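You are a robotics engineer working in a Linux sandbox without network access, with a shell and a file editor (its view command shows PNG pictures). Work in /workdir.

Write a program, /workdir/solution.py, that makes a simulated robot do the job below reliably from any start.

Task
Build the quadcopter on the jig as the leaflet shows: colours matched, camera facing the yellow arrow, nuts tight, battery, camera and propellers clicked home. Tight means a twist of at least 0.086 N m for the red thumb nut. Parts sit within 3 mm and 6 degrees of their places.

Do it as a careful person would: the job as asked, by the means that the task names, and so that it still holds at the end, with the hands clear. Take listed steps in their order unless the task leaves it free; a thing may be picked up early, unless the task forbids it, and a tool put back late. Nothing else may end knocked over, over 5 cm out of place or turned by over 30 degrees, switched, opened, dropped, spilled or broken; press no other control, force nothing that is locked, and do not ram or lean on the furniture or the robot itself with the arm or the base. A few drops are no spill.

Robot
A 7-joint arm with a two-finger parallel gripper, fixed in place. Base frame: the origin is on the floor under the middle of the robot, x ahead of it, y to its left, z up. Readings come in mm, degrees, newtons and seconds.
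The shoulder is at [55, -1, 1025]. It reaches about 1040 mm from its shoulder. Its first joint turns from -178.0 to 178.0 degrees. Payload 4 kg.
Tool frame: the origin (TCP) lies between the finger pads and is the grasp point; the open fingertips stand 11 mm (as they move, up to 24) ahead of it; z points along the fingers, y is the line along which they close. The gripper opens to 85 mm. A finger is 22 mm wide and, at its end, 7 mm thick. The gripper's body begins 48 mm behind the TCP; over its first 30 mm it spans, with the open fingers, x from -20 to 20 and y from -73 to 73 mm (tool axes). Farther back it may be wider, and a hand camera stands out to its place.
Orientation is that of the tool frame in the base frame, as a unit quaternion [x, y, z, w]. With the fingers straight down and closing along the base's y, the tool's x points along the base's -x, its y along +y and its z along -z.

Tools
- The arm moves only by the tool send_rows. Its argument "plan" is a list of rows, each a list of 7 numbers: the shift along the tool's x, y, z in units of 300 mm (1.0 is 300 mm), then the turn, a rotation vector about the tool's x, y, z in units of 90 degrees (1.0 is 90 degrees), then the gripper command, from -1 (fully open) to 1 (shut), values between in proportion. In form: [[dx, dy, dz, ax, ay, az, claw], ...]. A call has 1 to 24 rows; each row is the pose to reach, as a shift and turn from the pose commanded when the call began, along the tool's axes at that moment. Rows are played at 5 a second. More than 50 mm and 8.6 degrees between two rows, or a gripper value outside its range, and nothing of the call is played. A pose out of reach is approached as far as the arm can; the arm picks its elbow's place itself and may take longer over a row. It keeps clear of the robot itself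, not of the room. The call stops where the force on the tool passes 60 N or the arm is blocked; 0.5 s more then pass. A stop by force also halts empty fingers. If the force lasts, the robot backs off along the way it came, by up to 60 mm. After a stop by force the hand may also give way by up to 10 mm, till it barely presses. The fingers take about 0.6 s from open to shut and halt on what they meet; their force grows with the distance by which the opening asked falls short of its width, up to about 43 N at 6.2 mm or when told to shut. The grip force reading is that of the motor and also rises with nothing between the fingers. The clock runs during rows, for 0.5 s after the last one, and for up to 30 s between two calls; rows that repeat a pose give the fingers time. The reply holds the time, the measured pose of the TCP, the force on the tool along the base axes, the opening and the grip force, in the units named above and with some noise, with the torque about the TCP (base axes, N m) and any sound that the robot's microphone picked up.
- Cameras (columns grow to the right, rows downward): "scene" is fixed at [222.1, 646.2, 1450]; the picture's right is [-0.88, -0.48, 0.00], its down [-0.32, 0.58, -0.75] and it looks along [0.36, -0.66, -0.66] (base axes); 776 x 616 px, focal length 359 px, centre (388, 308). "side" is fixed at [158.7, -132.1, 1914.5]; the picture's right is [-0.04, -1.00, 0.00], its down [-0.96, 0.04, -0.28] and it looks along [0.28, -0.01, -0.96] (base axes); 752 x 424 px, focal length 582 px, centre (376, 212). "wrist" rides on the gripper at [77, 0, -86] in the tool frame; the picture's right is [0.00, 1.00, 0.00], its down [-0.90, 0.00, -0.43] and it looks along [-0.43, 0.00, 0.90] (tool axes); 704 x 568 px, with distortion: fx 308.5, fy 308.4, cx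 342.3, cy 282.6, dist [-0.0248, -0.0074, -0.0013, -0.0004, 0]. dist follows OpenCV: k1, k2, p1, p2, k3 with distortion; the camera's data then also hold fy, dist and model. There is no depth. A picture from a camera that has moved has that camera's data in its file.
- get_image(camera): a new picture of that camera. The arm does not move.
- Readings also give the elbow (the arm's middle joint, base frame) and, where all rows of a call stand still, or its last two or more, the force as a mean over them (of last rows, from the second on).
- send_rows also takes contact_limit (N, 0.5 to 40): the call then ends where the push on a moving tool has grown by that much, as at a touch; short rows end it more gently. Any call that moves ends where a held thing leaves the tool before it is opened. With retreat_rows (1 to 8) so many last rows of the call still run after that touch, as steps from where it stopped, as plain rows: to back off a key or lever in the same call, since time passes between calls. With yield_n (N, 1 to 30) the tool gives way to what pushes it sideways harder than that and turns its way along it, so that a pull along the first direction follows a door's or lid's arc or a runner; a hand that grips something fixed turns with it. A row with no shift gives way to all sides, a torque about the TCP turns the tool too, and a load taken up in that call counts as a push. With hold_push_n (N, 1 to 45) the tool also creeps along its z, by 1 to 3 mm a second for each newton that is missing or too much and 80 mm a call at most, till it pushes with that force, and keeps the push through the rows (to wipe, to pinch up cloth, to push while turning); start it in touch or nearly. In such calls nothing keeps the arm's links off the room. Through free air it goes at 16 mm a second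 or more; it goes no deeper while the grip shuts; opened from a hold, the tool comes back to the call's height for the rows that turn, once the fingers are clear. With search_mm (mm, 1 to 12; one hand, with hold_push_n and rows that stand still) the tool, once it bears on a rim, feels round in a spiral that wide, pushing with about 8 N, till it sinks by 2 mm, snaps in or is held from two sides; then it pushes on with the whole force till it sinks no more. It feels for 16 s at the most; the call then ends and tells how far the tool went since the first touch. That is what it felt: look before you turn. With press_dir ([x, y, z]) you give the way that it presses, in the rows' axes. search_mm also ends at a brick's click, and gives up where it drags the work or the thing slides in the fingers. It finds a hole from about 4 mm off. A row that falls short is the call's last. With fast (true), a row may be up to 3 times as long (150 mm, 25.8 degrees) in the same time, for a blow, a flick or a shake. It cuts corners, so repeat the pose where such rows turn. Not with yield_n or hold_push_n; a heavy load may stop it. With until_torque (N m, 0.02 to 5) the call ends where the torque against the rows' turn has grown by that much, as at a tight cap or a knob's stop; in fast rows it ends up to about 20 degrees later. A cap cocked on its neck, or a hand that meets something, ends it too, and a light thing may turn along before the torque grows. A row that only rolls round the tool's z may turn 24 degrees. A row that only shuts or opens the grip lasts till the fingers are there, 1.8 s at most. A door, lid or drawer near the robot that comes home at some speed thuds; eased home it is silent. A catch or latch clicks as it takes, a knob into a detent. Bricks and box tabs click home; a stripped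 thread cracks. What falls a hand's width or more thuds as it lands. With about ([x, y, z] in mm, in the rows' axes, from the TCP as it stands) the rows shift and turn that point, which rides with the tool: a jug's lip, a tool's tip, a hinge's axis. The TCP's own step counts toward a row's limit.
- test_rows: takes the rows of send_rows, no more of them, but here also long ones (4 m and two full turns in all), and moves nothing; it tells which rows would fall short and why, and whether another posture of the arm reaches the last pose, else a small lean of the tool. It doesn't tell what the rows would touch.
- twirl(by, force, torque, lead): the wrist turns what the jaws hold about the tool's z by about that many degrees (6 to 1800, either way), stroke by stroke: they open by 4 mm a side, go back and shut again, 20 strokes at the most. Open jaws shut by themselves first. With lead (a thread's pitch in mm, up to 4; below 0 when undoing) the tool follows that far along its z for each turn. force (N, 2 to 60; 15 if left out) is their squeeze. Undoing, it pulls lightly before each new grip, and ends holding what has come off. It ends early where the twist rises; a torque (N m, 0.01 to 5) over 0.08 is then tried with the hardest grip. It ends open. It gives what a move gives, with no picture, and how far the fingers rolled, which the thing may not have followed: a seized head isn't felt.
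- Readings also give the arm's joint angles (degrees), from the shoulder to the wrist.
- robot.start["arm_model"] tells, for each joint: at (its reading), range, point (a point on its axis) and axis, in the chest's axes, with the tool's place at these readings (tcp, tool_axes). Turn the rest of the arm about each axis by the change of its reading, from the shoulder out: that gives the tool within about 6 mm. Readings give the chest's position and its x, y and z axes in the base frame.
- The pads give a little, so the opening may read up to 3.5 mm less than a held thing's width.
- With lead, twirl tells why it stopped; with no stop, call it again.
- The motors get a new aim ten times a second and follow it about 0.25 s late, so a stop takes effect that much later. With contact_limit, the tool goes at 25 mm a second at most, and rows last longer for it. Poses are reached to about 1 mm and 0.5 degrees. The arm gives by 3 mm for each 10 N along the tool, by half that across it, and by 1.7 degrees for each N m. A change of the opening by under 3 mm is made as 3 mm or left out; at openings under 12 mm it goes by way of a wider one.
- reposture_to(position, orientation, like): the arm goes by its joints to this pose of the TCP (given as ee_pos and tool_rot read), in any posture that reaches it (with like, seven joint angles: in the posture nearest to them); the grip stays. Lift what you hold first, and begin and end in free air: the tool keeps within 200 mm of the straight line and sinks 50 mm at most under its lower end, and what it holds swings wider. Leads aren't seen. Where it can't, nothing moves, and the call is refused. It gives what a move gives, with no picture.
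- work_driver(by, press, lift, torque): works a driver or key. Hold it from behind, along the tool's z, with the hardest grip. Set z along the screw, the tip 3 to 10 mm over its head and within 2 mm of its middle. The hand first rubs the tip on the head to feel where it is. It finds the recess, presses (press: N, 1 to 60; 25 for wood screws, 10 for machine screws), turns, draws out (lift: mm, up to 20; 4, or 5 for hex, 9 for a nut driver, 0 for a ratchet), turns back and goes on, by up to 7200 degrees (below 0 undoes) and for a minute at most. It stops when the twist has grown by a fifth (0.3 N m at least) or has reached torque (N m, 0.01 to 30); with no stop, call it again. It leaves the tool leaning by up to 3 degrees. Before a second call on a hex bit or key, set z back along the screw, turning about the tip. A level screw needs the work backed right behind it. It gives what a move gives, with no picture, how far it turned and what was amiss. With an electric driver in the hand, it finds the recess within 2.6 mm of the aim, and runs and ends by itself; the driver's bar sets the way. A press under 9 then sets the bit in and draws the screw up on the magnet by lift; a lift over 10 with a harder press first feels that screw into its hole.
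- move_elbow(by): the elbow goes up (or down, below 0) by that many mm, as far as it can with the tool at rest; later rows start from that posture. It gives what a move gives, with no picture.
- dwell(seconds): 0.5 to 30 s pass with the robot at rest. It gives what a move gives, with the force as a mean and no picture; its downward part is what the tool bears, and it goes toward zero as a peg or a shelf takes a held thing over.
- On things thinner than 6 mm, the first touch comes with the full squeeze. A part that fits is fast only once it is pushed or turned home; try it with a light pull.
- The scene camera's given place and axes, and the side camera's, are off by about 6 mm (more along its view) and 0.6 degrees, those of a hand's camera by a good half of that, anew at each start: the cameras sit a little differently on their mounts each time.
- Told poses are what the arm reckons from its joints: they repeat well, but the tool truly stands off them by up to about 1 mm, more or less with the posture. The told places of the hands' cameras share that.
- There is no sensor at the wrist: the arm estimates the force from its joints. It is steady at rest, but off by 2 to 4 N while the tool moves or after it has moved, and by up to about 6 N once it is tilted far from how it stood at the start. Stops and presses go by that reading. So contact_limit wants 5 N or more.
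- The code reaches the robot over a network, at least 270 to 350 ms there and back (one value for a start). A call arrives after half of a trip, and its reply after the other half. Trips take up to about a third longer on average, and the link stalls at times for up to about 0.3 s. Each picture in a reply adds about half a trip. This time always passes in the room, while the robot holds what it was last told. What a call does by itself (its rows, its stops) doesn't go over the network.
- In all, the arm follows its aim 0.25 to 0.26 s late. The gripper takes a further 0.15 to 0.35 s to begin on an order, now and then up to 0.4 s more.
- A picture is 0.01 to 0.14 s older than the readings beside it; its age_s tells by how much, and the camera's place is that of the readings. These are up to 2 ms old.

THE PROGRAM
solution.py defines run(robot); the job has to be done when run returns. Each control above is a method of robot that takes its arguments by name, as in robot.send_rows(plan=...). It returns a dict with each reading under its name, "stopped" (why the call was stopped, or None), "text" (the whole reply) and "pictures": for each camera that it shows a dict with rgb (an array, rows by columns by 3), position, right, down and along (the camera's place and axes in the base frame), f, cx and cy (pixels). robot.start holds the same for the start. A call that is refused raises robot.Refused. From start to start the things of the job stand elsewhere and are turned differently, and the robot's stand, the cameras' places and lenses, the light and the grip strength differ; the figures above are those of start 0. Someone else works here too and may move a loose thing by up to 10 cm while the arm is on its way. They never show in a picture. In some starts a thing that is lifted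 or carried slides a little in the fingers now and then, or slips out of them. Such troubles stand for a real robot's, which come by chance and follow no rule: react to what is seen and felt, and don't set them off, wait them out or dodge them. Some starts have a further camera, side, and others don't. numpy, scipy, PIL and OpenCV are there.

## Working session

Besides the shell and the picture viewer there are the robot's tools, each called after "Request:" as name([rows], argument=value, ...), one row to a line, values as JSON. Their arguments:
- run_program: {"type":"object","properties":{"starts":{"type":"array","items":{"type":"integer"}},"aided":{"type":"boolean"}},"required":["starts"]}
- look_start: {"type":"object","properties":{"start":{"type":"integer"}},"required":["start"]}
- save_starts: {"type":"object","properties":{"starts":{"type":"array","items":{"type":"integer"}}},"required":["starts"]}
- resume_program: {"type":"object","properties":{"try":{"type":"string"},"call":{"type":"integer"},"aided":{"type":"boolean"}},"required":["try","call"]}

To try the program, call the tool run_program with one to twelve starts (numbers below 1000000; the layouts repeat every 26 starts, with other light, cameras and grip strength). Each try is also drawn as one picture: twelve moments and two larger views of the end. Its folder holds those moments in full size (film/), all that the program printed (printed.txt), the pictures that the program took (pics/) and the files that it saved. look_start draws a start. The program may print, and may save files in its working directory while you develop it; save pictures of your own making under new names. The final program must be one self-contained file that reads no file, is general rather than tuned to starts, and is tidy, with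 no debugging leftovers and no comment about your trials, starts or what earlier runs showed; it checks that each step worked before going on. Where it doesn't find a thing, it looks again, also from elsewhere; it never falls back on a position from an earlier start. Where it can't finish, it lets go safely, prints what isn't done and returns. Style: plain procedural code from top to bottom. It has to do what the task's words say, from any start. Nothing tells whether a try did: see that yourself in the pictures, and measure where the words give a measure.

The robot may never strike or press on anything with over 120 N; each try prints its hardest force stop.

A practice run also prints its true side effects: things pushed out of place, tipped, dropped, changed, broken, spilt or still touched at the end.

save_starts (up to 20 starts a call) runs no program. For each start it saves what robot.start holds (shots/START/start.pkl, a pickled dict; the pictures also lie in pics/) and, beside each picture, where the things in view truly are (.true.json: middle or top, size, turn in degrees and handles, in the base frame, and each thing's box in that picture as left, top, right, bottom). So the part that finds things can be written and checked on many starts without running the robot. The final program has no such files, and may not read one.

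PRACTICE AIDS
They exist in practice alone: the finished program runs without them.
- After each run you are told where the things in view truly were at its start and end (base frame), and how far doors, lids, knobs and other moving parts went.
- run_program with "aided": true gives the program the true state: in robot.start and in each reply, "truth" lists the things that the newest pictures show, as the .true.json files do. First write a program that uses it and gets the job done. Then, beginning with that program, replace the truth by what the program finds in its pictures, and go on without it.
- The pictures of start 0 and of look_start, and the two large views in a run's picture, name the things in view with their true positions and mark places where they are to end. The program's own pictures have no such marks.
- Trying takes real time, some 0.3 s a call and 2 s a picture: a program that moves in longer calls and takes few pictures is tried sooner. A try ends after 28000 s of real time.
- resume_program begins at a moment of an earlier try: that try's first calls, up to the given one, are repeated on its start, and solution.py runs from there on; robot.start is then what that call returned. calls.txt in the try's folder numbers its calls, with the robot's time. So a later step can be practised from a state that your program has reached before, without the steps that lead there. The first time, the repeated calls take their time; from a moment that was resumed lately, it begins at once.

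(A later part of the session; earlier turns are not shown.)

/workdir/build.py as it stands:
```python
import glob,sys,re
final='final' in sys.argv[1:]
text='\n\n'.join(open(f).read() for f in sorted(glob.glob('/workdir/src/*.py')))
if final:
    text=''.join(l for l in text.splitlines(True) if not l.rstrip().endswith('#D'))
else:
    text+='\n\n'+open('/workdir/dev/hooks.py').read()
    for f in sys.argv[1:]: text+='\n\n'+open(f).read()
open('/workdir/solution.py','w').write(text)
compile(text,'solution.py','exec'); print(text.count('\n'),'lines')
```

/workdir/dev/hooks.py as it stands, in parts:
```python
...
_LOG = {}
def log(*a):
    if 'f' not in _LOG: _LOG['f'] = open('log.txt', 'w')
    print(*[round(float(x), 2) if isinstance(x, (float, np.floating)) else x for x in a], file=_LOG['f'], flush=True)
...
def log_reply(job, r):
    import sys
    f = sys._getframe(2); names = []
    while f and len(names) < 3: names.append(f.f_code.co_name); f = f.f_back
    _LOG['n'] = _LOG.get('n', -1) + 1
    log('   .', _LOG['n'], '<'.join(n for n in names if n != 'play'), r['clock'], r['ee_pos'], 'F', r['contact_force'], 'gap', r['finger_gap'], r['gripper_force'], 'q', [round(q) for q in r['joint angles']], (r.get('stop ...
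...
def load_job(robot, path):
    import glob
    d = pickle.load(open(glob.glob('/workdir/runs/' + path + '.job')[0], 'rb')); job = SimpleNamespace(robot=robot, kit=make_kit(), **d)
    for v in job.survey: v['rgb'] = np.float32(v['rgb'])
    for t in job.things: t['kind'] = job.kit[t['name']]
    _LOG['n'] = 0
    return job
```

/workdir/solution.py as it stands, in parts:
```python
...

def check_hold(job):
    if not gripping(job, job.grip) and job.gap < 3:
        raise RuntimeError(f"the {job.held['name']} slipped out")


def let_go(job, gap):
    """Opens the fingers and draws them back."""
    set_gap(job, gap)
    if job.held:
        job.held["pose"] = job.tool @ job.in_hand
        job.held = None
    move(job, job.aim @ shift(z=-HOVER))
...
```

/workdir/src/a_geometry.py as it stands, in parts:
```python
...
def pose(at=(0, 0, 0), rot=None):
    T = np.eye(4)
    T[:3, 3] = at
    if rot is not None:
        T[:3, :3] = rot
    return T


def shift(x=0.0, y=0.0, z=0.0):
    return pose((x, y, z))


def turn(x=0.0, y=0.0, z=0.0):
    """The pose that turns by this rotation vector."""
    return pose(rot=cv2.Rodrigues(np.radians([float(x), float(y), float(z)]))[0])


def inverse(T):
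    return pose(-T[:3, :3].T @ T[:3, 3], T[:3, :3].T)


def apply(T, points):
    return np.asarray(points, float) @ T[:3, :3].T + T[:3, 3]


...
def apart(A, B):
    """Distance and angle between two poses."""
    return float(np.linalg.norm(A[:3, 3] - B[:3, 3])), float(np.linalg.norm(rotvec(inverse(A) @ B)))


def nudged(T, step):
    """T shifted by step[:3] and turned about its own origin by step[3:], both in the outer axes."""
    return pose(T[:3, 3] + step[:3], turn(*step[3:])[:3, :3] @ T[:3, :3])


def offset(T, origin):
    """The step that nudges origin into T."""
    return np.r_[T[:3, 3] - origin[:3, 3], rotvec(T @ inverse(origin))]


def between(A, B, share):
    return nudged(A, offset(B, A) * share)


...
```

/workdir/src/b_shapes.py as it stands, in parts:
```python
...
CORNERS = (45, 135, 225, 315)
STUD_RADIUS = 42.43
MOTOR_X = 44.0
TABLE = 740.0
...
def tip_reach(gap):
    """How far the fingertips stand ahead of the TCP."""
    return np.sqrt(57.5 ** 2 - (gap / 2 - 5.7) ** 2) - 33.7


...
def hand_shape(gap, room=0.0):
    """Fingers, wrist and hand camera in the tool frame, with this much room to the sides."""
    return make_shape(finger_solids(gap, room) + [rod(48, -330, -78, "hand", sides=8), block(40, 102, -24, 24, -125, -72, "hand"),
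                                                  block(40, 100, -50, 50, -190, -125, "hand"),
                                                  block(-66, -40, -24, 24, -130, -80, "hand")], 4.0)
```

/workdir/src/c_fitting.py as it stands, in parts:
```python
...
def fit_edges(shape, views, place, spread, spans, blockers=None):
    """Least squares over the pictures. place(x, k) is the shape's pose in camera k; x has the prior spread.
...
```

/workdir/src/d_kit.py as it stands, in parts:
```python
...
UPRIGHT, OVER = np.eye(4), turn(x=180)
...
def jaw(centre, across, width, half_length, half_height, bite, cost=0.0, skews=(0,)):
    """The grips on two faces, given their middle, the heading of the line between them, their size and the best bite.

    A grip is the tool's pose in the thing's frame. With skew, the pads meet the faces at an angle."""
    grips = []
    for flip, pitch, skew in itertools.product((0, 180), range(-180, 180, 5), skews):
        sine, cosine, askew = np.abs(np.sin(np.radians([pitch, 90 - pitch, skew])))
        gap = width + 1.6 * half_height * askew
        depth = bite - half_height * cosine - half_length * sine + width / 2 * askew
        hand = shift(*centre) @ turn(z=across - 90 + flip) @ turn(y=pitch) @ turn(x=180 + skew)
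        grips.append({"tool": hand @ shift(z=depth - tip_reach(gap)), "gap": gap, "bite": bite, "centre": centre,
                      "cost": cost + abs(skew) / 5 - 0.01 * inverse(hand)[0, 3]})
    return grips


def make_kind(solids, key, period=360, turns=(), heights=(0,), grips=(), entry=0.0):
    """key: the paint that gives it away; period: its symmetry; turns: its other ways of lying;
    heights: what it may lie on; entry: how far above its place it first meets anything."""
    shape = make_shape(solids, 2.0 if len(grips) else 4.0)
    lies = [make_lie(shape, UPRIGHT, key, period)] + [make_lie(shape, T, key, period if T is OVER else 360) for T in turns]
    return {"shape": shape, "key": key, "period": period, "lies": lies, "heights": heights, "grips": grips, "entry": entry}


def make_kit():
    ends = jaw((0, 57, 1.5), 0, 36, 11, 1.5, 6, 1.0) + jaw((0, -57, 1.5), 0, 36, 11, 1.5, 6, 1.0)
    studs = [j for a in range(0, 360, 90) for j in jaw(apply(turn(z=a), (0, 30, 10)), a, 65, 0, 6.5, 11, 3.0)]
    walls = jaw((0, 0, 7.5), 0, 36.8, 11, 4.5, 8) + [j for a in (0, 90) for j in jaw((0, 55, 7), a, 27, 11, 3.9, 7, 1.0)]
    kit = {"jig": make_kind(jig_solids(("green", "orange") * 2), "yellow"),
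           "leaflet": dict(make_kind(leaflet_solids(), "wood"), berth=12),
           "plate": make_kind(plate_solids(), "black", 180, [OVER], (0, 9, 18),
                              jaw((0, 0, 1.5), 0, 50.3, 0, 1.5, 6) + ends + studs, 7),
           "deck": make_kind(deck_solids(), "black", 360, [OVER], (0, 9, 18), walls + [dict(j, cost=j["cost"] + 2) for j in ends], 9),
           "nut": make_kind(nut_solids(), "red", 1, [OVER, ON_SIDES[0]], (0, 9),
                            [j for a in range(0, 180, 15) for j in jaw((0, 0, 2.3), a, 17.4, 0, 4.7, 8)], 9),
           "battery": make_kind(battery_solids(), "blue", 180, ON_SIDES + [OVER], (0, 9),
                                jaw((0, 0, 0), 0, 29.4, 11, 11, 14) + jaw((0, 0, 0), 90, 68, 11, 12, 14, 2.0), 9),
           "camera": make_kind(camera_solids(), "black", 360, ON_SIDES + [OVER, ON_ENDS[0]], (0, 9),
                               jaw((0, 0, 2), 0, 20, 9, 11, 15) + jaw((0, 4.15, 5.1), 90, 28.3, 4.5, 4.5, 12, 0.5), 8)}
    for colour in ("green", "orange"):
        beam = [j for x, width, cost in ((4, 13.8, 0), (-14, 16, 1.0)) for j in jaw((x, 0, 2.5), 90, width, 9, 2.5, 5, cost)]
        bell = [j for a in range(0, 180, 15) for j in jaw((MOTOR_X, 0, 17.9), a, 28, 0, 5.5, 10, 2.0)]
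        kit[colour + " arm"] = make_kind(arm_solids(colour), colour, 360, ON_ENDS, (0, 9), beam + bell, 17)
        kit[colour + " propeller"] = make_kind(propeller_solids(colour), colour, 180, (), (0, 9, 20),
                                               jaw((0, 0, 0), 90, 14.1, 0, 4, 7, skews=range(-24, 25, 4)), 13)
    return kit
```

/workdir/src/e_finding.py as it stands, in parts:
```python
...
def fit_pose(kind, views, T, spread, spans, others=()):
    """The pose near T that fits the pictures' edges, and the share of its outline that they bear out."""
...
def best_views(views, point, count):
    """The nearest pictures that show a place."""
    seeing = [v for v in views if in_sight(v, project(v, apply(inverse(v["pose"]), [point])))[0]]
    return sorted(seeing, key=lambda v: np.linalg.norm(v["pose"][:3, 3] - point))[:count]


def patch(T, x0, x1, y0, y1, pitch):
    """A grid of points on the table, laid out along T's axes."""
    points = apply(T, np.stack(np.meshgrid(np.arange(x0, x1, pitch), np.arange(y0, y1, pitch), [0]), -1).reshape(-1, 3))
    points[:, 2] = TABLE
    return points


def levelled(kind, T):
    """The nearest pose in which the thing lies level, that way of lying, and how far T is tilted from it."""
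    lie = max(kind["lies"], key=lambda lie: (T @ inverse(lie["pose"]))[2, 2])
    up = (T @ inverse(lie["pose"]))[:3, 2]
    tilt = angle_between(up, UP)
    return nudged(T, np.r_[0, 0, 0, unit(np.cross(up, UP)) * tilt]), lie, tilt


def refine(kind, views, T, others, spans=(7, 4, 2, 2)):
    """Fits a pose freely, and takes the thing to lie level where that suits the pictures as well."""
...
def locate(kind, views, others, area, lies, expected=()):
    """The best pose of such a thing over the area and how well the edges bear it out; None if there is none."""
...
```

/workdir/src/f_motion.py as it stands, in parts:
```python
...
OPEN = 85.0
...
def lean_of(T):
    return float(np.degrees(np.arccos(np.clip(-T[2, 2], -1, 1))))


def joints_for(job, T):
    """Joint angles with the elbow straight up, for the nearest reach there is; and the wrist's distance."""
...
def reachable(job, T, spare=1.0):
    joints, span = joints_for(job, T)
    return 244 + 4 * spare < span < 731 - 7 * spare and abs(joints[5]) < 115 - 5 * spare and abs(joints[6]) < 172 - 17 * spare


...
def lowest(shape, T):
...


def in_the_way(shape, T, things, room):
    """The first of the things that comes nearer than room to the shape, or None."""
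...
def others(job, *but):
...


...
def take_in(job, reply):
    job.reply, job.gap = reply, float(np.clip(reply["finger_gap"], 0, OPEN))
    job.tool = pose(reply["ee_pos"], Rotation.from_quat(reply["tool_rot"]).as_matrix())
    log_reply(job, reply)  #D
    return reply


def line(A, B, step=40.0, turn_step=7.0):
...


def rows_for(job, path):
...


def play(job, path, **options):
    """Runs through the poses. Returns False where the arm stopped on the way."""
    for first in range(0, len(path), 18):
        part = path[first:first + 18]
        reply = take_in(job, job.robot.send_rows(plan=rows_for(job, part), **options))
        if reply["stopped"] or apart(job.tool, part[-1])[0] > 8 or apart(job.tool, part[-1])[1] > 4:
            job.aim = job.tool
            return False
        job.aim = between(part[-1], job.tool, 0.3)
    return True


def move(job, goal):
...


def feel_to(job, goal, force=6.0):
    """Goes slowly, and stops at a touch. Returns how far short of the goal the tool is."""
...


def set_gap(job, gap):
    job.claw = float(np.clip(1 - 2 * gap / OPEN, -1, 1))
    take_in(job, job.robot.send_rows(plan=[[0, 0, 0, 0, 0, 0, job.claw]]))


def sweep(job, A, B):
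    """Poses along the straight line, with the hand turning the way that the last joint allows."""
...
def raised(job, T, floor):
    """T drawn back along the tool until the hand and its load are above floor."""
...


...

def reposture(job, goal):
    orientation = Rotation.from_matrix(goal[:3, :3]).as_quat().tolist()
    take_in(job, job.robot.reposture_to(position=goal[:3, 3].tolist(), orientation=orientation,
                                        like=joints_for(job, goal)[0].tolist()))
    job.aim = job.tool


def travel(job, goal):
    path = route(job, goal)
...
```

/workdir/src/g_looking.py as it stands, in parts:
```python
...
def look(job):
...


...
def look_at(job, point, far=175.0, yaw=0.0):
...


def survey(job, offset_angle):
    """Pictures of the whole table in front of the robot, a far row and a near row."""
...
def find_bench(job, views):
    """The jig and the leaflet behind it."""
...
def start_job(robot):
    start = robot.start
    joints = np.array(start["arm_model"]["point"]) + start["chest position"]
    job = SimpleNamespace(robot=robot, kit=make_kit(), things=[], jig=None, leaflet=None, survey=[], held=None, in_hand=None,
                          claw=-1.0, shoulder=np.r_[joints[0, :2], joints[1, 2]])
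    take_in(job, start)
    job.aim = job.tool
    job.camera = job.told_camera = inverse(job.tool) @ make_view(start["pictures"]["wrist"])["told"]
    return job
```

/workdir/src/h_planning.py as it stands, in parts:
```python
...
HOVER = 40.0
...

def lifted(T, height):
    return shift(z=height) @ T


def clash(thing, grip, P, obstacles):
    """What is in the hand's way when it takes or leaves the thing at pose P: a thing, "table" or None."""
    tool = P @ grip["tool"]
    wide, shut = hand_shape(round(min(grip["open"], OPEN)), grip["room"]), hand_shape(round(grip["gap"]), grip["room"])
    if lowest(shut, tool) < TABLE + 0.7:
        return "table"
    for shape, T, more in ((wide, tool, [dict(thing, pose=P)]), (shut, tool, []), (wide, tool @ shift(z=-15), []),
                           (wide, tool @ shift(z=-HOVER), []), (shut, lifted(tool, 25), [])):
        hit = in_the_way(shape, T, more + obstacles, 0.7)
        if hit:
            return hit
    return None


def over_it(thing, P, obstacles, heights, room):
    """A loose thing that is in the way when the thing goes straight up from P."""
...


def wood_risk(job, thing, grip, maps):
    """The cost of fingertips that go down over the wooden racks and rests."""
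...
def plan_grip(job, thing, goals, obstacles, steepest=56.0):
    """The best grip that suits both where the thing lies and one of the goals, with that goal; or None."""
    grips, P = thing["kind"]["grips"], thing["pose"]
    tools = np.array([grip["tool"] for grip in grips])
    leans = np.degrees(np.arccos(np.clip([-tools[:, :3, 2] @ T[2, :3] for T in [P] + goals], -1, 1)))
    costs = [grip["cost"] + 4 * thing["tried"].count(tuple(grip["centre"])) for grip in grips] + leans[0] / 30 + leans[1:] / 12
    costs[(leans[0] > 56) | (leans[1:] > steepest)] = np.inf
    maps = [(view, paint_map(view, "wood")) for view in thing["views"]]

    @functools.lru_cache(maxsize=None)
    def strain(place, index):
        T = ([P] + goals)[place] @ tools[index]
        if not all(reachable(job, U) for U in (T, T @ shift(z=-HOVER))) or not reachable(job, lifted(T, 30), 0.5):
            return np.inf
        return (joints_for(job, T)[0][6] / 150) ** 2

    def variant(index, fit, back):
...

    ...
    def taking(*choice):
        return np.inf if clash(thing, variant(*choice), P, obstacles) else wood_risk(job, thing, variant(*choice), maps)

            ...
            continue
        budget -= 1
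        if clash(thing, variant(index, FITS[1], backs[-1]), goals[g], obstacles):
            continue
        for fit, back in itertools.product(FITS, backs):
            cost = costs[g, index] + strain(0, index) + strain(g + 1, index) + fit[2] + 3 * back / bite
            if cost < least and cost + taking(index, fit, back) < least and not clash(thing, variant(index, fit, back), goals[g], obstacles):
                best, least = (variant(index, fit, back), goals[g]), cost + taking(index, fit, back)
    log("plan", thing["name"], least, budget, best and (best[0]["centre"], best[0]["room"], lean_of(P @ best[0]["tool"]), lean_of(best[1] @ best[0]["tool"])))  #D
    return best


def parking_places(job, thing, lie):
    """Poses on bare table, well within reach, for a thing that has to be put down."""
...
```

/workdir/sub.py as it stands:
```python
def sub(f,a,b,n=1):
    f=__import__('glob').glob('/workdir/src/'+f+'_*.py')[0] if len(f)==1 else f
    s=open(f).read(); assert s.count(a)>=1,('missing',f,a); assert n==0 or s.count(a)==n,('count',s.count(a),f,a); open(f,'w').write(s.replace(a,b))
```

View /workdir/view/a.png

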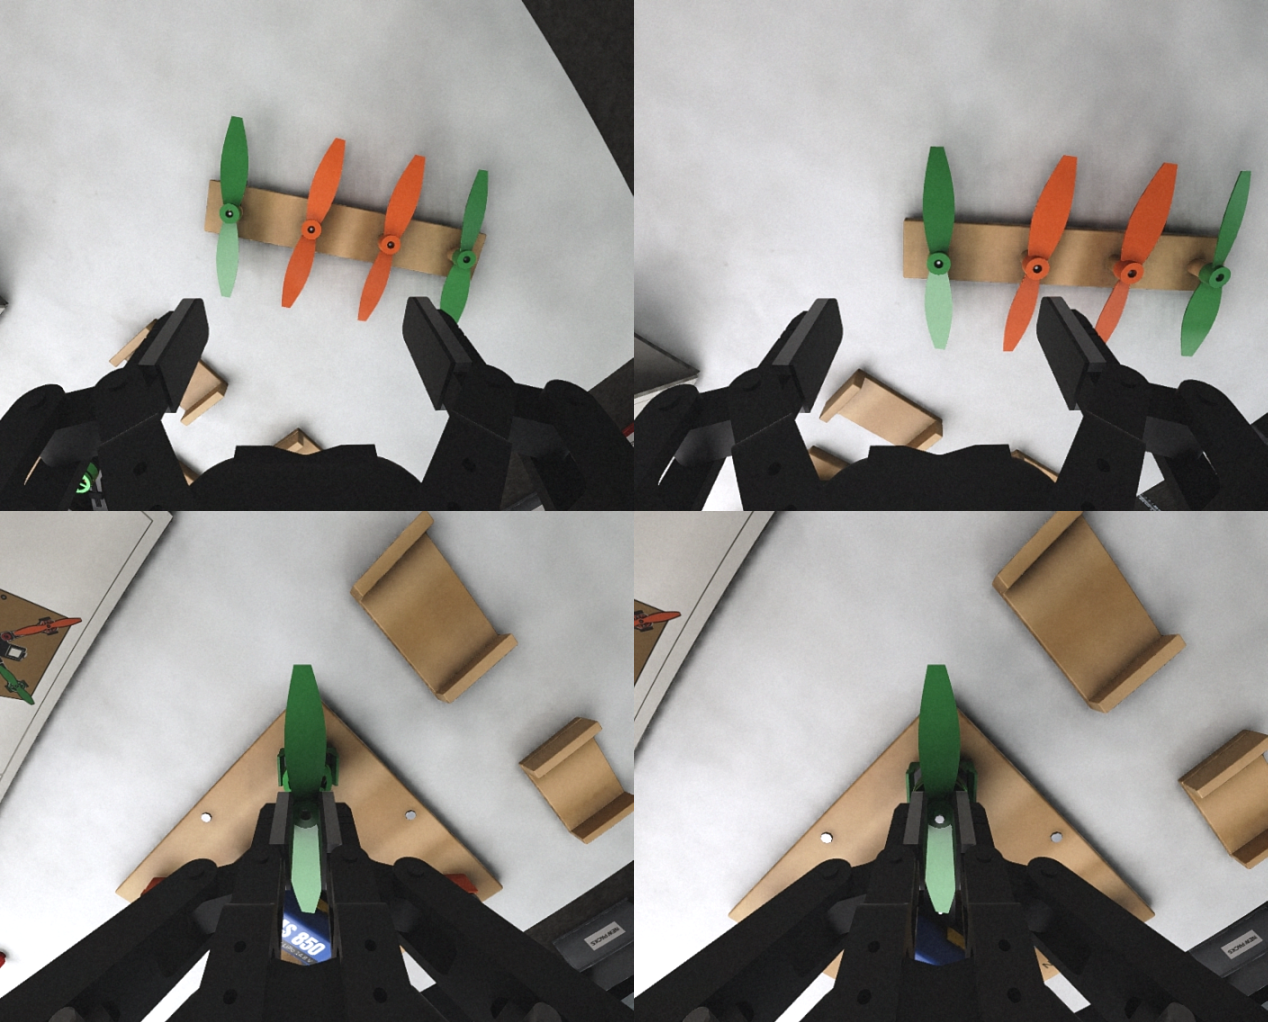

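```bash
cd /workdir && python - <<'E'
from sub import sub
# skewed grips: taken askew, held square
sub('d','''    A grip is the tool's pose in the thing's frame. With skew, the pads meet the faces at an angle."""''','''    A grip is the tool's pose in the thing's frame. With skew, the pads meet the faces at an angle and square them up."""''')
sub('d','''        gap = width + 1.6 * half_height * askew
        depth = bite - half_height * cosine - half_length * sine + width / 2 * askew
        hand = shift(*centre) @ turn(z=across - 90 + flip) @ turn(y=pitch) @ turn(x=180 + skew)
        grips.append({"tool": hand @ shift(z=depth - tip_reach(gap)), "gap": gap, "bite": bite, "centre": centre,
                      "cost": cost + abs(skew) / 5 - 0.01 * inverse(hand)[0, 3]})''','''        depth = bite - half_height * cosine - half_length * sine
        hand = shift(*centre) @ turn(z=across - 90 + flip) @ turn(y=pitch) @ turn(x=180)
        grips.append({"tool": hand @ shift(z=depth - tip_reach(width)), "skew": hand @ turn(x=skew) @ inverse(hand),
                      "gap": width, "bite": bite, "centre": centre, "cost": cost + abs(skew) / 3 - 0.01 * inverse(hand)[0, 3]})''')
sub('d','''        sine, cosine, askew = np.abs(np.sin(np.radians([pitch, 90 - pitch, skew])))''','''        sine, cosine = np.abs(np.sin(np.radians([pitch, 90 - pitch])))''')
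sub('d','''def make_kind(solids, key, period=360, turns=(), heights=(0,), grips=(), entry=0.0):
    """key: the paint that gives it away; period: its symmetry; turns: its other ways of lying;
    heights: what it may lie on; entry: how far above its place it first meets anything."""''','''def make_kind(solids, key, period=360, turns=(), heights=(0,), grips=(), entry=0.0, proud=0.0):
    """key: the paint that gives it away; period: its symmetry; turns: its other ways of lying; heights: what it may lie on;
    entry: how far above its place it can first meet anything; proud: where it rests until it is pressed or screwed home."""''')
sub('d','''"heights": heights, "grips": grips, "entry": entry}''','''"heights": heights,
            "grips": grips, "entry": entry, "proud": proud}''')
sub('d','17.4, 0, 4.7, 8)], 9),','17.4, 0, 4.7, 8)], 9, 4.2),')
sub('d','11, 12, 14, 2.0), 9),','11, 12, 14, 2.0), 9, 2.2),')
sub('d','4.5, 4.5, 12, 0.5), 8)}','4.5, 4.5, 12, 0.5), 8, 1.5)}')
sub('d','skews=range(-24, 25, 4)), 13)','skews=range(-24, 25, 4)), 13, 1.5)')

sub('h','''def clash(''','''def askew(grip):
    """The grip as it stands before the fingers shut."""
    return dict(grip, tool=grip["skew"] @ grip["tool"])


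def clash(''')
sub('h','''    tools = np.array([grip["tool"] for grip in grips])
    leans = np.degrees(np.arccos(np.clip([-tools[:, :3, 2] @ T[2, :3] for T in [P] + goals], -1, 1)))''','''    held = np.array([grip["tool"] for grip in grips])
    tools = [P @ np.array([grip["skew"] for grip in grips]) @ held] + [goal @ held for goal in goals]
    leans = np.degrees(np.arccos(np.clip([-T[:, 2, 2] for T in tools], -1, 1)))''')
sub('h','''        T = ([P] + goals)[place] @ tools[index]''','''        T = tools[place][index]''')
sub('h','''        return np.inf if clash(thing, variant(*choice), P, obstacles) else wood_risk(job, thing, variant(*choice), maps)''','''        grip = askew(variant(*choice))
        return np.inf if clash(thing, grip, P, obstacles) else wood_risk(job, thing, grip, maps)''')
sub('h','lean_of(P @ best[0]["tool"]), lean_of(best[1] @ best[0]["tool"])))','round(lean_of(P @ askew(best[0])["tool"])), round(lean_of(best[1] @ best[0]["tool"])), round(apart(best[0]["skew"], UPRIGHT)[1])))')

sub('f','''    log_reply(job, reply)  #D
''','''    job.clicked = job.clicked or any(word in reply.get("heard", "") for word in ("snap", "click"))
    log_reply(job, reply)  #D
''')
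sub('f','''        if reply["stopped"] or apart(job.tool, part[-1])[0] > 8 or apart(job.tool, part[-1])[1] > 4:
            job.aim = job.tool
            return False
        job.aim = between(part[-1], job.tool, 0.3)
    return True
''','''        arrived = not reply["stopped"] and apart(job.tool, part[-1])[0] < 8 and apart(job.tool, part[-1])[1] < 4
        job.aim = between(part[-1], job.tool, 0.3) if arrived else job.tool
        check_hold(job)
        if not arrived:
            return False
    return True
''')
sub('f','''def play(job, path, **options):''','''def check_hold(job):
    """Raises where the fingers have lost their load, which then counts as dropped right below."""
    if job.held and (job.gap < job.grip["gap"] - 4 or job.reply["gripper_force"] < 10):
        if take_in(job, job.robot.dwell(seconds=1.0))["finger_gap"] < 2.5:
            thing, T = job.held, job.tool @ job.in_hand
            thing["pose"], thing["dropped"] = shift(z=TABLE - lowest(thing["kind"]["shape"], T)) @ T, True
            job.held = None
            raise RuntimeError(f"the {thing['name']} slipped out of the fingers")


def play(job, path, **options):''')
sub('f','''def set_gap(job, gap):''','''def press(job, force, **options):
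    """Pushes straight down with this force."""
    rows = [[0, 0, 0, 0, 0, 0, job.claw]] * 10
    take_in(job, job.robot.send_rows(plan=rows, hold_push_n=force, press_dir=(-job.aim[2, :3]).tolist(), **options))
    job.aim = job.tool


def ease_off(job):
    """Takes the arm's push off whatever it bears on."""
    for _ in range(5):
        push = job.reply["contact_force"][2]
        if push > 3:
            job.aim = job.tool
            take_in(job, job.robot.send_rows(plan=rows_for(job, [lifted(job.aim, min(0.5 * push, 30))] * 4)))
    job.aim = job.tool


def set_gap(job, gap):''')
sub('f','''def reposture(job, goal):
    orientation = Rotation.from_matrix(goal[:3, :3]).as_quat().tolist()
    take_in(job, job.robot.reposture_to(position=goal[:3, 3].tolist(), orientation=orientation,
                                        like=joints_for(job, goal)[0].tolist()))
    job.aim = job.tool


''','')
sub('h','''def lifted(T, height):
    return shift(z=height) @ T


''','')
sub('a','''def inverse(T):''','''def lifted(T, height):
    return shift(z=height) @ T


def inverse(T):''')
sub('g','claw=-1.0, shoulder','claw=-1.0, clicked=False, shoulder')
sub('dev/hooks.py',"    _LOG['n'] = 0\n","    _LOG['n'] = 0; job.clicked = False\n")
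E
cat > src/i_handling.py <<'E'
# ---------------------------------------------------------------- keeping track of the loose things

SURE, SEEN = 0.5, 0.3  # shares of a thing's outline that lie on edges in the pictures


def around(point, half, pitch=3.0):
    return patch(pose(point), -half, half, -half, half, pitch)


def find(job, thing, views, area, expected=(), any_way=False):
    """Things lie upright, except for those that are at ease on their sides; once dropped, they lie any way on anything."""
    kind = dict(thing["kind"], heights=(0, 9, 18, 27, 36)) if thing["dropped"] else thing["kind"]
    lies = kind["lies"][:None if any_way or thing["dropped"] or thing["name"] in ("camera", "nut") else 1]
    return locate(kind, views, others(job, thing), area, lies, expected)


def take_stock(job):
    """Finds all loose parts in the pictures of the whole table."""
    area = patch(job.jig["pose"], -590, 590, -360, 215, 3.5)
    loose = [thing for thing in job.things if not thing["placed"]]
    for thing in loose:
        thing["pose"] = None
    for thing in loose:
        T, support = find(job, thing, job.survey, area)
        log("stock", thing["name"], support, T is not None and T[:3, 3])  #D
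        if support > SEEN:
            thing["pose"] = T


def next_part(job, name):
    """The loose part of this kind that lies nearest to the jig. Looks over the table again if none is known."""
    for offset_angle in (12, -6, None):
        known = [thing for thing in others(job) if thing["name"] == name and not thing["placed"]]
        if known:
            return min(known, key=lambda thing: apart(thing["pose"], job.jig["pose"])[0] * (not thing["dropped"]))
        if offset_angle is not None:
            set_gap(job, OPEN)
            job.survey = survey(job, offset_angle)
            take_stock(job)
    raise LookupError(f"no {name} is to be seen")


def check_neighbours(job, thing, views):
    for other in others(job, thing):
        seeing = best_views(views, other["pose"][:3, 3], 3)
        if not other["placed"] and apart(other["pose"], thing["pose"])[0] < 150 and len(seeing) > 1:
            T, support = refine(other["kind"], seeing, other["pose"], others(job, other))
            if support < SEEN:
                T, support = find(job, other, views, around(other["pose"][:3, 3], 130))
            if support > SURE + 0.1:
                other["pose"] = T


def inspect(job, thing):
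    """Measures where a loose thing lies from close by, and looks farther round if it isn't there."""
    for far, yaw, half in ((175, 0, 130), (175, 70, 130), (290, -60, 230), (175, 0, 130)):
        point = thing["pose"][:3, 3]
        views = look_at(job, point, far + thing["kind"]["shape"]["radius"] / 3, yaw)
        if not views:
            continue
        T, support = find(job, thing, views, around(point, 15, 2.0), [thing["pose"]])
        if support < SURE + 0.1:
            T, support = find(job, thing, views, around(point, half), [T] if support else [], True)
        log("inspect", thing["name"], support, T is not None and (offset(T, thing["pose"])[:3], T[:3, 3], T[:3, 2]))  #D
        if support > SURE:
            shifted = apart(T, thing["pose"])[0]
            thing["pose"], thing["views"] = T, views
            if shifted < 45 and far < 200:
                check_neighbours(job, thing, views)
                return
    thing["pose"] = None
    raise RuntimeError(f"the {thing['name']} isn't where it was")


# ---------------------------------------------------------------- taking and putting down

def pick_up(job, thing, grip):
    kind, taking = thing["kind"], askew(grip)["tool"]
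    travel(job, thing["pose"] @ taking @ shift(z=-HOVER))
    view, rest = look(job), others(job, thing)
    T, _ = refine(kind, thing["views"] + [view], thing["pose"], rest, (3, 2, 2))
    here, support = fit_pose(kind, [view], T, (1, 1, 0.2, 0.05, 0.05, 1), (5, 3, 2), rest)
    log("hover", thing["name"], support, offset(T, thing["pose"]), offset(here, T))  #D
    if support < SEEN or apart(here, thing["pose"])[0] > 3:
        thing["tried"].append(tuple(grip["centre"]))
        raise RuntimeError(f"the {thing['name']} has moved")
    thing["pose"] = here
    at = lifted(here @ taking, max(TABLE + 0.6 - lowest(hand_shape(round(grip["gap"])), here @ taking), 0))
    set_gap(job, grip["open"])
    move(job, at @ shift(z=-HOVER + 2))
    short = feel_to(job, at)
    if job.reply["stopped"]:
        move(job, job.aim @ shift(z=-0.6))
    if short < 1.2:
        set_gap(job, 0)
    log("grip", thing["name"], short, job.gap, grip["gap"], offset(job.tool, at))  #D
    if short >= 1.2 or not -4 < job.gap - grip["gap"] < 3:
        thing["tried"].append(tuple(grip["centre"]))
        let_go(job, max(job.gap + 5, grip["open"]))
        raise RuntimeError(f"no grip on the {thing['name']}")
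    in_hand = inverse(job.tool) @ here @ grip["skew"]
    job.held, job.grip, job.in_hand = thing, grip, shift(y=-apply(in_hand, grip["centre"])[1]) @ in_hand
    if feel_to(job, lifted(job.aim, 14), 15) > 4:
        thing["tried"].append(tuple(grip["centre"]))
        let_go(job, grip["open"])
        raise RuntimeError(f"the {thing['name']} is caught")
    move(job, lifted(job.aim, 16))


def let_go(job, gap):
    """Opens the fingers and draws them back."""
    if job.held:
        job.held["pose"] = job.tool @ job.in_hand
        job.held = None
    set_gap(job, gap)
    move(job, job.aim @ shift(z=-HOVER))


def see_in_hand(job, view):
    """Measures how the thing sits in the fingers, and returns how well the picture bears that out."""
    shape, before = job.held["kind"]["shape"], job.in_hand
    pivot = pose(apply(before, job.grip["centre"]))
    camera = inverse(job.camera)

    def slid(x):
        return nudged(pivot, x) @ inverse(pivot) @ before

    def fit(spread, spans):
        x, support, _ = fit_edges(shape, [view], lambda x, k: camera @ slid(x), spread, spans)
        log("in hand", job.held["name"], support, x)  #D
        return x, support

    x, support = fit((0.15, 0.15, 0.05, 0.05, 0.1, 0.1), (4, 3, 2))
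    free_x, free_support = fit((3, 0.2, 3, 0.3, 5, 0.5), (14, 8, 4, 2, 2))
    if free_support > support + 0.08:
        x, support = free_x, free_support
    job.in_hand = slid(x)
    return support


def put_down(job, goal):
    """Sets the held thing down on the table."""
    travel(job, lifted(goal @ inverse(job.in_hand), 25))
    see_in_hand(job, look(job))
    at = goal @ inverse(job.in_hand)
    move(job, lifted(at, 20))
    feel_to(job, lifted(at, -1.5))
    ease_off(job)
    let_go(job, job.grip["open"])


def park(job):
    """Sets the held thing down on bare table, the way up that it is."""
    thing, now = job.held, job.tool @ job.in_hand
    grip = dict(job.grip, tool=inverse(job.in_hand))
    thing["pose"] = now
    for goal in sorted(parking_places(job, thing, levelled(thing["kind"], now)[1]), key=lambda T: apart(T, now)[1]):
        if reachable(job, goal @ grip["tool"]) and reachable(job, lifted(goal @ grip["tool"], HOVER)):
            if clash(thing, grip, goal, others(job, thing)) in (None, "table", thing):
                return put_down(job, goal)
    feel_to(job, lifted(job.aim, TABLE - lowest(thing["kind"]["shape"], now)))
    thing["dropped"] = True
    let_go(job, job.grip["open"])


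def set_aside(job, thing, depth=0):
    """Puts a thing on bare table, as near to upright as one grip allows."""
    for lie in sorted(thing["kind"]["lies"], key=lambda lie: -lie["pose"][2, 2]):
        if lie["pose"][2, 2] >= thing["pose"][2, 2] - 0.4:
            goal = take(job, thing, parking_places(job, thing, lie), depth)
            if goal is not None:
                return put_down(job, goal)
    raise RuntimeError(f"there is no way to move the {thing['name']}")


def take(job, thing, goals, depth=0, steepest=56.0):
    """Picks a thing up so that it can go to one of the goals, and returns that goal; None if no grip suits."""
    rest = others(job, thing)
    plan = plan_grip(job, thing, goals, rest, steepest) if goals else None
    blocker = over_it(thing, thing["pose"], rest, (4, 9, 15, 22, 30), -1.0)
    if goals and not plan:
        alone = plan_grip(job, thing, goals, [t for t in rest if t["placed"]], steepest)
        if not alone:
            return None
        blocker = blocker or clash(thing, askew(alone[0]), thing["pose"], rest) or clash(thing, *alone, rest)
    elif plan:
        blocker = blocker or over_it(thing, plan[1], rest, (0, 10, 20), 3.0)
    if blocker and depth < 2:
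        inspect(job, blocker)
        set_aside(job, blocker, depth + 1)
        raise RuntimeError(f"the {blocker['name']} was in the way")
    if not plan:
        return None
    pick_up(job, thing, plan[0])
    return plan[1]
E
cat > src/j_job.py <<'E'
# ---------------------------------------------------------------- fitting the parts

TWIST = 0.18  # N m, twice what counts as tight
PITCH = 0.8  # mm, the studs' thread


def line_up(job, base, seat):
    """Holds the thing over its seat, sees how both really stand, and returns the tool's pose for the seat."""
    travel(job, lifted(base["pose"] @ seat @ inverse(job.in_hand), job.held["kind"]["entry"] + 12))
    view = look(job)
    see_in_hand(job, view)
    blockers = others(job, base, job.held) + [dict(job.held, pose=view["tool"] @ job.in_hand)]
    B, support = fit_pose(base["kind"], [view], base["pose"], (0.3, 0.3, 0.05, 0.005, 0.005, 0.05), (4, 3, 2), blockers)
    log("base", base["name"], support, offset(B, base["pose"]))  #D
    return B @ seat @ inverse(job.in_hand)


def lower_onto(job, base, seat):
    """Lowers the held thing until it rests where it should, feeling round for the way in where it doesn't."""
    kind = job.held["kind"]
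    job.clicked = False
    for attempt in range(4):
        at = line_up(job, base, seat)
        move(job, lifted(at, kind["entry"] + 4))
        feel_to(job, lifted(at, -2))
        log("lowered", job.held["name"], offset(job.tool, at))  #D
        if attempt and job.tool[2, 3] - at[2, 3] > kind["proud"] + 2:
            press(job, 9, search_mm=3)
            ease_off(job)
            log("searched", job.held["name"], offset(job.tool, at))  #D
        if job.clicked or job.tool[2, 3] - at[2, 3] < kind["proud"] + 2:
            return
        ease_off(job)
        move(job, lifted(job.aim, at[2, 3] - job.aim[2, 3] + kind["entry"] + 12))
    raise RuntimeError(f"the {job.held['name']} doesn't go in")


def click_home(job):
    """Presses ever harder until it clicks."""
    for force in (12, 22, 33, 45):
        if not job.clicked:
            press(job, force)
    ease_off(job)


def over_nut(job, point, gap):
    """The upright tool with its fingertips at this point, and most of the last joint's turn ahead of it."""
    poses = [pose(point) @ turn(z=yaw) @ turn(x=180) @ shift(z=-tip_reach(gap)) for yaw in range(0, 360, 10)]
    return min(poses, key=lambda T: abs(joints_for(job, T)[0][6] - 75))


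def screw_home(job, goal):
    """Twirls the nut in the fingers down its stud, with the fingertips just above the deck's walls."""
    nut, turned = job.held, 0.0
    point = np.r_[(job.tool @ job.in_hand)[:2, 3], goal[2, 3] + 3.8]
    job.held, nut["pose"] = None, goal
    set_gap(job, 28)
    for _ in range(5):
        play(job, sweep(job, job.aim, over_nut(job, point, 17)))
        reply = take_in(job, job.robot.twirl(by=720, force=15, torque=TWIST, lead=PITCH / 2))
        job.aim, turned = job.tool, turned + reply["fingers rolled"]
        job.claw = 1 - 2 * job.gap / OPEN
        if "twist" in (reply["stopped"] or ""):
            break
    log("twirled", turned, reply["stopped"])  #D
    move(job, job.aim @ shift(z=-HOVER))
    return "twist" in (reply["stopped"] or "")


def sits(job, thing, goal):
    """Looks whether a part is in its place, and notes how it stands there."""
    views, rest = look_at(job, goal[:3, 3]), others(job, thing)
    T, support = refine(thing["kind"], views, goal, rest)
    level, _ = fit_pose(thing["kind"], views, goal, (1, 1, 0.02, 0.005, 0.005, 1), (4, 3, 2), rest)
    log("seated", thing["name"], support, offset(T, goal), offset(level, goal))  #D
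    off = offset(T, goal)
    tilt, yaw = np.linalg.norm(off[3:5]), abs(off[5]) * (thing["name"] != "nut")
    fine = support > SEEN and np.linalg.norm(off[:3]) < 2.5 and tilt < 5 and yaw < 5
    thing["pose"] = level if fine else T
    return fine


def recover(job):
    """Leaves the hand empty and clear of the work."""
    for _ in range(2):
        try:
            ease_off(job)
            if job.held:
                park(job)
            play(job, line(job.aim, raised(job, job.aim, TABLE + 60)))
            return
        except (RuntimeError, job.robot.Refused) as trouble:
            print("While letting go:", trouble)


def fit_part(job, name, base, seat):
    """Brings a part of this kind to its seat, given in the frame of the part that bears it, and makes it fast."""
    turns = [turn(z=angle) for angle in range(0, 360, max(job.kit[name]["period"], 30))]
    for _ in range(12):
        try:
            thing = next_part(job, name)
            inspect(job, thing)
            goal = take(job, thing, [base["pose"] @ seat @ T for T in turns], 0, 21.0 if name == "nut" else 56.0)
            if goal is None:
                set_aside(job, thing)
                continue
            lower_onto(job, base, inverse(base["pose"]) @ goal)
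            fast = True
            if name == "nut":
                fast = screw_home(job, goal)
            else:
                if thing["kind"]["proud"]:
                    click_home(job)
                    fast = job.clicked
                ease_off(job)
                let_go(job, job.grip["open"])
            thing["placed"] = (sits(job, thing, goal) or job.clicked) and fast
            if thing["placed"]:
                return thing
            thing["dropped"] = True
            raise RuntimeError(f"the {name} isn't home")
        except (RuntimeError, job.robot.Refused) as trouble:
            print("Trying again:", trouble)
            log("TROUBLE", trouble)  #D
            recover(job)
    raise LookupError(f"the {name} can't be fitted")


# ---------------------------------------------------------------- the job

PARTS = (("green propeller", 2), ("orange propeller", 2), ("green arm", 2), ("orange arm", 2), ("battery", 1),
         ("nut", 4), ("deck", 1), ("plate", 1), ("camera", 1))
COLOURS = ("green", "orange") * 2


def set_up(job):
    find_bench(job, survey(job, 0))
    job.things += [{"name": name, "kind": job.kit[name], "pose": None, "placed": False, "dropped": False, "tried": [], "views": []}
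                   for name, count in PARTS for _ in range(count)]
    take_stock(job)


def build(job):
    plate = fit_part(job, "plate", job.jig, shift(z=10))
    if plate["pose"][:3, 1] @ job.jig["pose"][:3, 1] < 0:
        plate["pose"] = plate["pose"] @ turn(z=180)
    arms = [fit_part(job, colour + " arm", plate, turn(z=angle) @ shift(76, 0, 3)) for angle, colour in zip(CORNERS, COLOURS)]
    deck = fit_part(job, "deck", plate, shift(z=8))
    for angle in CORNERS:
        fit_part(job, "nut", deck, turn(z=angle) @ shift(STUD_RADIUS, 0, 10))
    fit_part(job, "battery", deck, shift(0, -12, 16.1))
    fit_part(job, "camera", deck, shift(0, 55, 17.4))
    for arm, colour in zip(arms, COLOURS):
        fit_part(job, colour + " propeller", arm, shift(MOTOR_X, 0, 27.4))


def run(robot):
    job = start_job(robot)
    try:
        set_up(job)
        build(job)
        print("The quadcopter is built.")
    except (RuntimeError, LookupError, robot.Refused) as trouble:
        print(f"Not done: {trouble}. Not fitted:", ", ".join(thing["name"] for thing in job.things if not thing["placed"]))
    recover(job)
E
python - <<'E'
from sub import sub
sub('i','''            if clash(thing, grip, goal, others(job, thing)) in (None, "table", thing):''','''            if not in_the_way(hand_shape(round(job.grip["open"])), goal @ grip["tool"], others(job, thing), 2):''')
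sub('i','''    grip = dict(job.grip, tool=inverse(job.in_hand))
    thing["pose"] = now
''','''    thing["pose"] = now
''')
sub('i','''        if reachable(job, goal @ grip["tool"]) and reachable(job, lifted(goal @ grip["tool"], HOVER)):
            if not in_the_way(hand_shape(round(job.grip["open"])), goal @ grip["tool"], others(job, thing), 2):
''','''        tool = goal @ inverse(job.in_hand)
        if reachable(job, tool) and reachable(job, lifted(tool, HOVER)):
            if not in_the_way(hand_shape(round(job.grip["open"])), tool, others(job, thing), 2):
''')
E
python build.py
```

```text
1515 lines
```

Request:
run_program(starts=[0,1,15,24])

```text
start 0: the program ran to its end; ended at 1655 s after 577 calls; force stops 1, the hardest at 174 N; side effects: none; picture: runs/017_start0/film.png
truly, at the start (base frame, mm): studded bottom plate middle [504.0, -300.0, 765.0], turned 10.0 degrees; green motor arm middle [379.0, 98.0, 758.0], turned -169.0 degrees; orange motor arm middle [617.0, 4.0, 758.0], turned 127.0 degrees; green motor arm middle [310.0, -139.0, 758.0], turned -77.0 degrees; orange motor arm middle [461.0, 365.0, 758.0], turned -81.0 degrees; top deck middle [616.0, -322.0, 758.0], turned 0.0 degrees; red thumb nut middle [625.0, 170.0, 747.0], turned -16.0 degrees; red thumb nut middle [411.0, -57.0, 756.0], turned 11.0 degrees; red thumb nut middle [355.0, 332.0, 747.0], turned 62.0 degrees; red thumb nut middle [350.0, 5.0, 747.0], turned -108.0 degrees; blue flight battery middle [618.0, -187.0, 753.0], turned -4.0 degrees; white nose camera middle [506.0, 124.0, 750.0], turned 160.0 degrees; green two-blade propeller middle [479.0, -596.0, 764.0], turned -49.0 degrees; orange two-blade propeller middle [525.0,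 -561.0, 764.0], turned -56.0 degrees; green two-blade propeller middle [617.0, -490.0, 764.0], turned -51.0 degrees; orange two-blade propeller middle [571.0, -526.0, 764.0], turned -58.0 degrees
truly, at the end (base frame, mm): studded bottom plate middle [460.0, -145.0, 770.0], turned 90.0 degrees; green motor arm middle [515.0, -198.0, 781.0], turned -45.0 degrees; orange motor arm middle [407.0, -198.0, 781.0], turned -134.0 degrees; green motor arm middle [407.0, -91.0, 781.0], turned 134.0 degrees; orange motor arm middle [513.0, -91.0, 781.0], turned 45.0 degrees; top deck middle [461.0, -145.0, 774.0], turned -89.0 degrees; red thumb nut middle [491.0, -175.0, 778.0], turned -76.0 degrees; red thumb nut middle [430.0, -115.0, 778.0], turned -53.0 degrees; red thumb nut middle [490.0, -115.0, 778.0], turned -32.0 degrees; red thumb nut middle [431.0, -175.0, 778.0], turned -92.0 degrees; blue flight battery middle [473.0, -145.0, 785.0], turned 90.0 degrees; white nose camera middle [401.0, -146.0, 786.0], turned -89.0 degrees; green two-blade propeller middle [546.0, -230.0, 791.0], turned -46.0 degrees; orange two-blade propeller middle [545.0, -60.0, 791.0], turned 47.0 degrees; green two-blade propeller middle [376.0, -60.0, 791.0], turned -46.0 degrees; orange two-blade propeller middle [376.0, -230.0, 791.0], turned 47.0 degrees
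Trying again: the green arm slipped out of the fingers
Trying again: the green arm isn't home
Trying again: the green arm has moved
The quadcopter is built.

start 1: the program ran to its end; ended at 1815 s after 683 calls; force stops 0; side effects: none; picture: runs/017_start1/film.png
truly, at the start (base frame, mm): studded bottom plate middle [447.0, 119.0, 767.0], turned 15.0 degrees; green motor arm middle [146.0, 425.0, 758.0], turned 146.0 degrees; orange motor arm middle [256.0, 395.0, 758.0], turned 39.0 degrees; green motor arm middle [251.0, 522.0, 758.0], turned -94.0 degrees; orange motor arm middle [153.0, 762.0, 758.0], turned 1.0 degrees; top deck middle [576.0, 291.0, 762.0], turned 167.0 degrees; red thumb nut middle [298.0, 673.0, 747.0], turned 104.0 degrees; red thumb nut middle [450.0, 738.0, 747.0], turned -40.0 degrees; red thumb nut middle [-1.0, 628.0, 747.0], turned -51.0 degrees; red thumb nut middle [180.0, 472.0, 747.0], turned -80.0 degrees; blue flight battery middle [356.0, 571.0, 753.0], turned -62.0 degrees; white nose camera middle [38.0, 604.0, 750.0], turned -158.0 degrees; green two-blade propeller middle [698.0, 114.0, 764.0], turned -54.0 degrees; orange two-blade propeller middle [747.0, 144.0, 764.0], turned -61.0 degrees; green two-blade propeller middle [846.0, 205.0, 764.0], turned -56.0 degrees; orange two-blade propeller middle [796.0, 175.0, 764.0], turned -63.0 degrees
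truly, at the end (base frame, mm): studded bottom plate middle [428.0, 365.0, 770.0], turned -45.0 degrees; green motor arm middle [504.0, 365.0, 781.0], turned 0.0 degrees; orange motor arm middle [428.0, 289.0, 781.0], turned -89.0 degrees; green motor arm middle [353.0, 364.0, 781.0], turned 180.0 degrees; orange motor arm middle [429.0, 440.0, 781.0], turned 90.0 degrees; top deck middle [428.0, 365.0, 774.0], turned -45.0 degrees; red thumb nut middle [428.0, 322.0, 778.0], turned 115.0 degrees; red thumb nut middle [470.0, 364.0, 778.0], turned -37.0 degrees; red thumb nut middle [428.0, 407.0, 778.0], turned -144.0 degrees; red thumb nut middle [386.0, 365.0, 778.0], turned 180.0 degrees; blue flight battery middle [437.0, 373.0, 785.0], turned -45.0 degrees; white nose camera middle [180.0, 546.0, 750.0], turned 161.0 degrees; green two-blade propeller middle [698.0, 114.0, 764.0], turned -54.0 degrees; orange two-blade propeller middle [747.0, 144.0, 764.0], turned -61.0 degrees; green two-blade propeller middle [846.0, 205.0, 764.0], turned -56.0 degrees; orange two-blade propeller middle [796.0, 175.0, 764.0], turned -63.0 degrees
Trying again: the orange arm slipped out of the fingers
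Trying again: the green arm slipped out of the fingers
Not done: the camera can't be fitted. Not fitted: green propeller, green propeller, orange propeller, orange propeller, camera

start 15: the program ran to its end; ended at 1266 s after 539 calls; force stops 0; side effects: none; picture: runs/017_start15/film.png
truly, at the start (base frame, mm): studded bottom plate middle [449.0, -194.0, 766.0], turned 1.0 degrees; green motor arm middle [596.0, 169.0, 758.0], turned 77.0 degrees; orange motor arm middle [538.0, 380.0, 758.0], turned -73.0 degrees; green motor arm middle [504.0, 173.0, 758.0], turned 70.0 degrees; orange motor arm middle [319.0, 161.0, 758.0], turned 66.0 degrees; top deck middle [316.0, -70.0, 752.0], turned -165.0 degrees; red thumb nut middle [717.0, 321.0, 747.0], turned 161.0 degrees; red thumb nut middle [289.0, 246.0, 747.0], turned -154.0 degrees; red thumb nut middle [531.0, 7.0, 756.0], turned 35.0 degrees; red thumb nut middle [397.0, 115.0, 747.0], turned -171.0 degrees; blue flight battery middle [753.0, 152.0, 753.0], turned 8.0 degrees; white nose camera middle [535.0, 280.0, 750.0], turned 167.0 degrees; green two-blade propeller middle [362.0, -435.0, 764.0], turned -71.0 degrees; orange two-blade propeller middle [418.0, -419.0, 764.0], turned -78.0 degrees; green two-blade propeller middle [530.0, -389.0, 764.0], turned -73.0 degrees; orange two-blade propeller middle [474.0, -404.0, 764.0], turned -80.0 degrees
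truly, at the end (base frame, mm): 
Trying again: the nut was in the way
Not done: the nut can't be fitted. Not fitted: green propeller, green propeller, orange propeller, orange propeller, battery, nut, nut, camera

start 24: the program ran to its end; ended at 1981 s after 868 calls; force stops 0; side effects: none; picture: runs/017_start24/film.png
truly, at the start (base frame, mm): studded bottom plate middle [586.0, 67.0, 764.0], turned 90.0 degrees; green motor arm middle [246.0, 325.0, 758.0], turned 129.0 degrees; orange motor arm middle [588.0, 461.0, 758.0], turned 87.0 degrees; green motor arm middle [496.0, 659.0, 758.0], turned 38.0 degrees; orange motor arm middle [345.0, 391.0, 758.0], turned 105.0 degrees; top deck middle [713.0, 236.0, 757.0], turned -114.0 degrees; red thumb nut middle [172.0, 584.0, 747.0], turned -107.0 degrees; red thumb nut middle [282.0, 513.0, 747.0], turned 83.0 degrees; red thumb nut middle [119.0, 633.0, 747.0], turned 158.0 degrees; red thumb nut middle [438.0, 429.0, 748.0], turned 43.0 degrees; blue flight battery middle [415.0, 487.0, 753.0], turned -106.0 degrees; white nose camera middle [397.0, 616.0, 750.0], turned 35.0 degrees; green two-blade propeller middle [739.0, -44.0, 764.0], turned -35.0 degrees; orange two-blade propeller middle [776.0, 1.0, 764.0], turned -42.0 degrees; green two-blade propeller middle [848.0, 92.0, 764.0], turned -37.0 degrees; orange two-blade propeller middle [812.0, 46.0, 764.0], turned -44.0 degrees
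truly, at the end (base frame, mm): studded bottom plate middle [518.0, 285.0, 770.0], turned 135.0 degrees; green motor arm middle [431.0, 294.0, 781.0], turned -179.0 degrees; orange motor arm middle [497.0, 221.0, 781.0], turned -89.0 degrees; green motor arm middle [573.0, 295.0, 781.0], turned -2.0 degrees; orange motor arm middle [499.0, 368.0, 780.0], turned 91.0 degrees; top deck middle [78.0, 550.0, 746.0], turned -40.0 degrees; red thumb nut middle [172.0, 584.0, 747.0], turned -107.0 degrees; red thumb nut middle [282.0, 513.0, 747.0], turned 83.0 degrees; red thumb nut middle [119.0, 633.0, 747.0], turned 158.0 degrees; red thumb nut middle [438.0, 429.0, 748.0], turned 43.0 degrees; blue flight battery middle [415.0, 487.0, 753.0], turned -106.0 degrees; white nose camera middle [397.0, 616.0, 750.0], turned 35.0 degrees; green two-blade propeller middle [739.0, -44.0, 764.0], turned -35.0 degrees; orange two-blade propeller middle [776.0, 1.0, 764.0], turned -42.0 degrees; green two-blade propeller middle [848.0, 92.0, 764.0], turned -37.0 degrees; orange two-blade propeller middle [812.0, 46.0, 764.0], turned -44.0 degrees
Trying again: the orange arm doesn't go in
Trying again: the orange arm doesn't go in
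While letting go: the orange arm slipped out of the fingers
Trying again: the orange arm isn't home
Trying again: the orange arm isn't home
Trying again: the deck doesn't go in
Trying again: the deck doesn't go in
Trying again: the deck doesn't go in
Trying again: the deck doesn't go in
Trying again: the deck doesn't go in
Trying again: the deck doesn't go in
Trying again: the deck doesn't go in
Trying again: the deck doesn't go in
Trying again: the deck slipped out of the fingers
Trying again: the deck doesn't go in
Trying again: the deck doesn't go in
Trying again: the deck doesn't go in
Not done: the deck can't be fitted. Not fitted: green propeller, green propeller, orange propeller, orange propeller, battery, nut, nut, nut, nut, deck, camera
```

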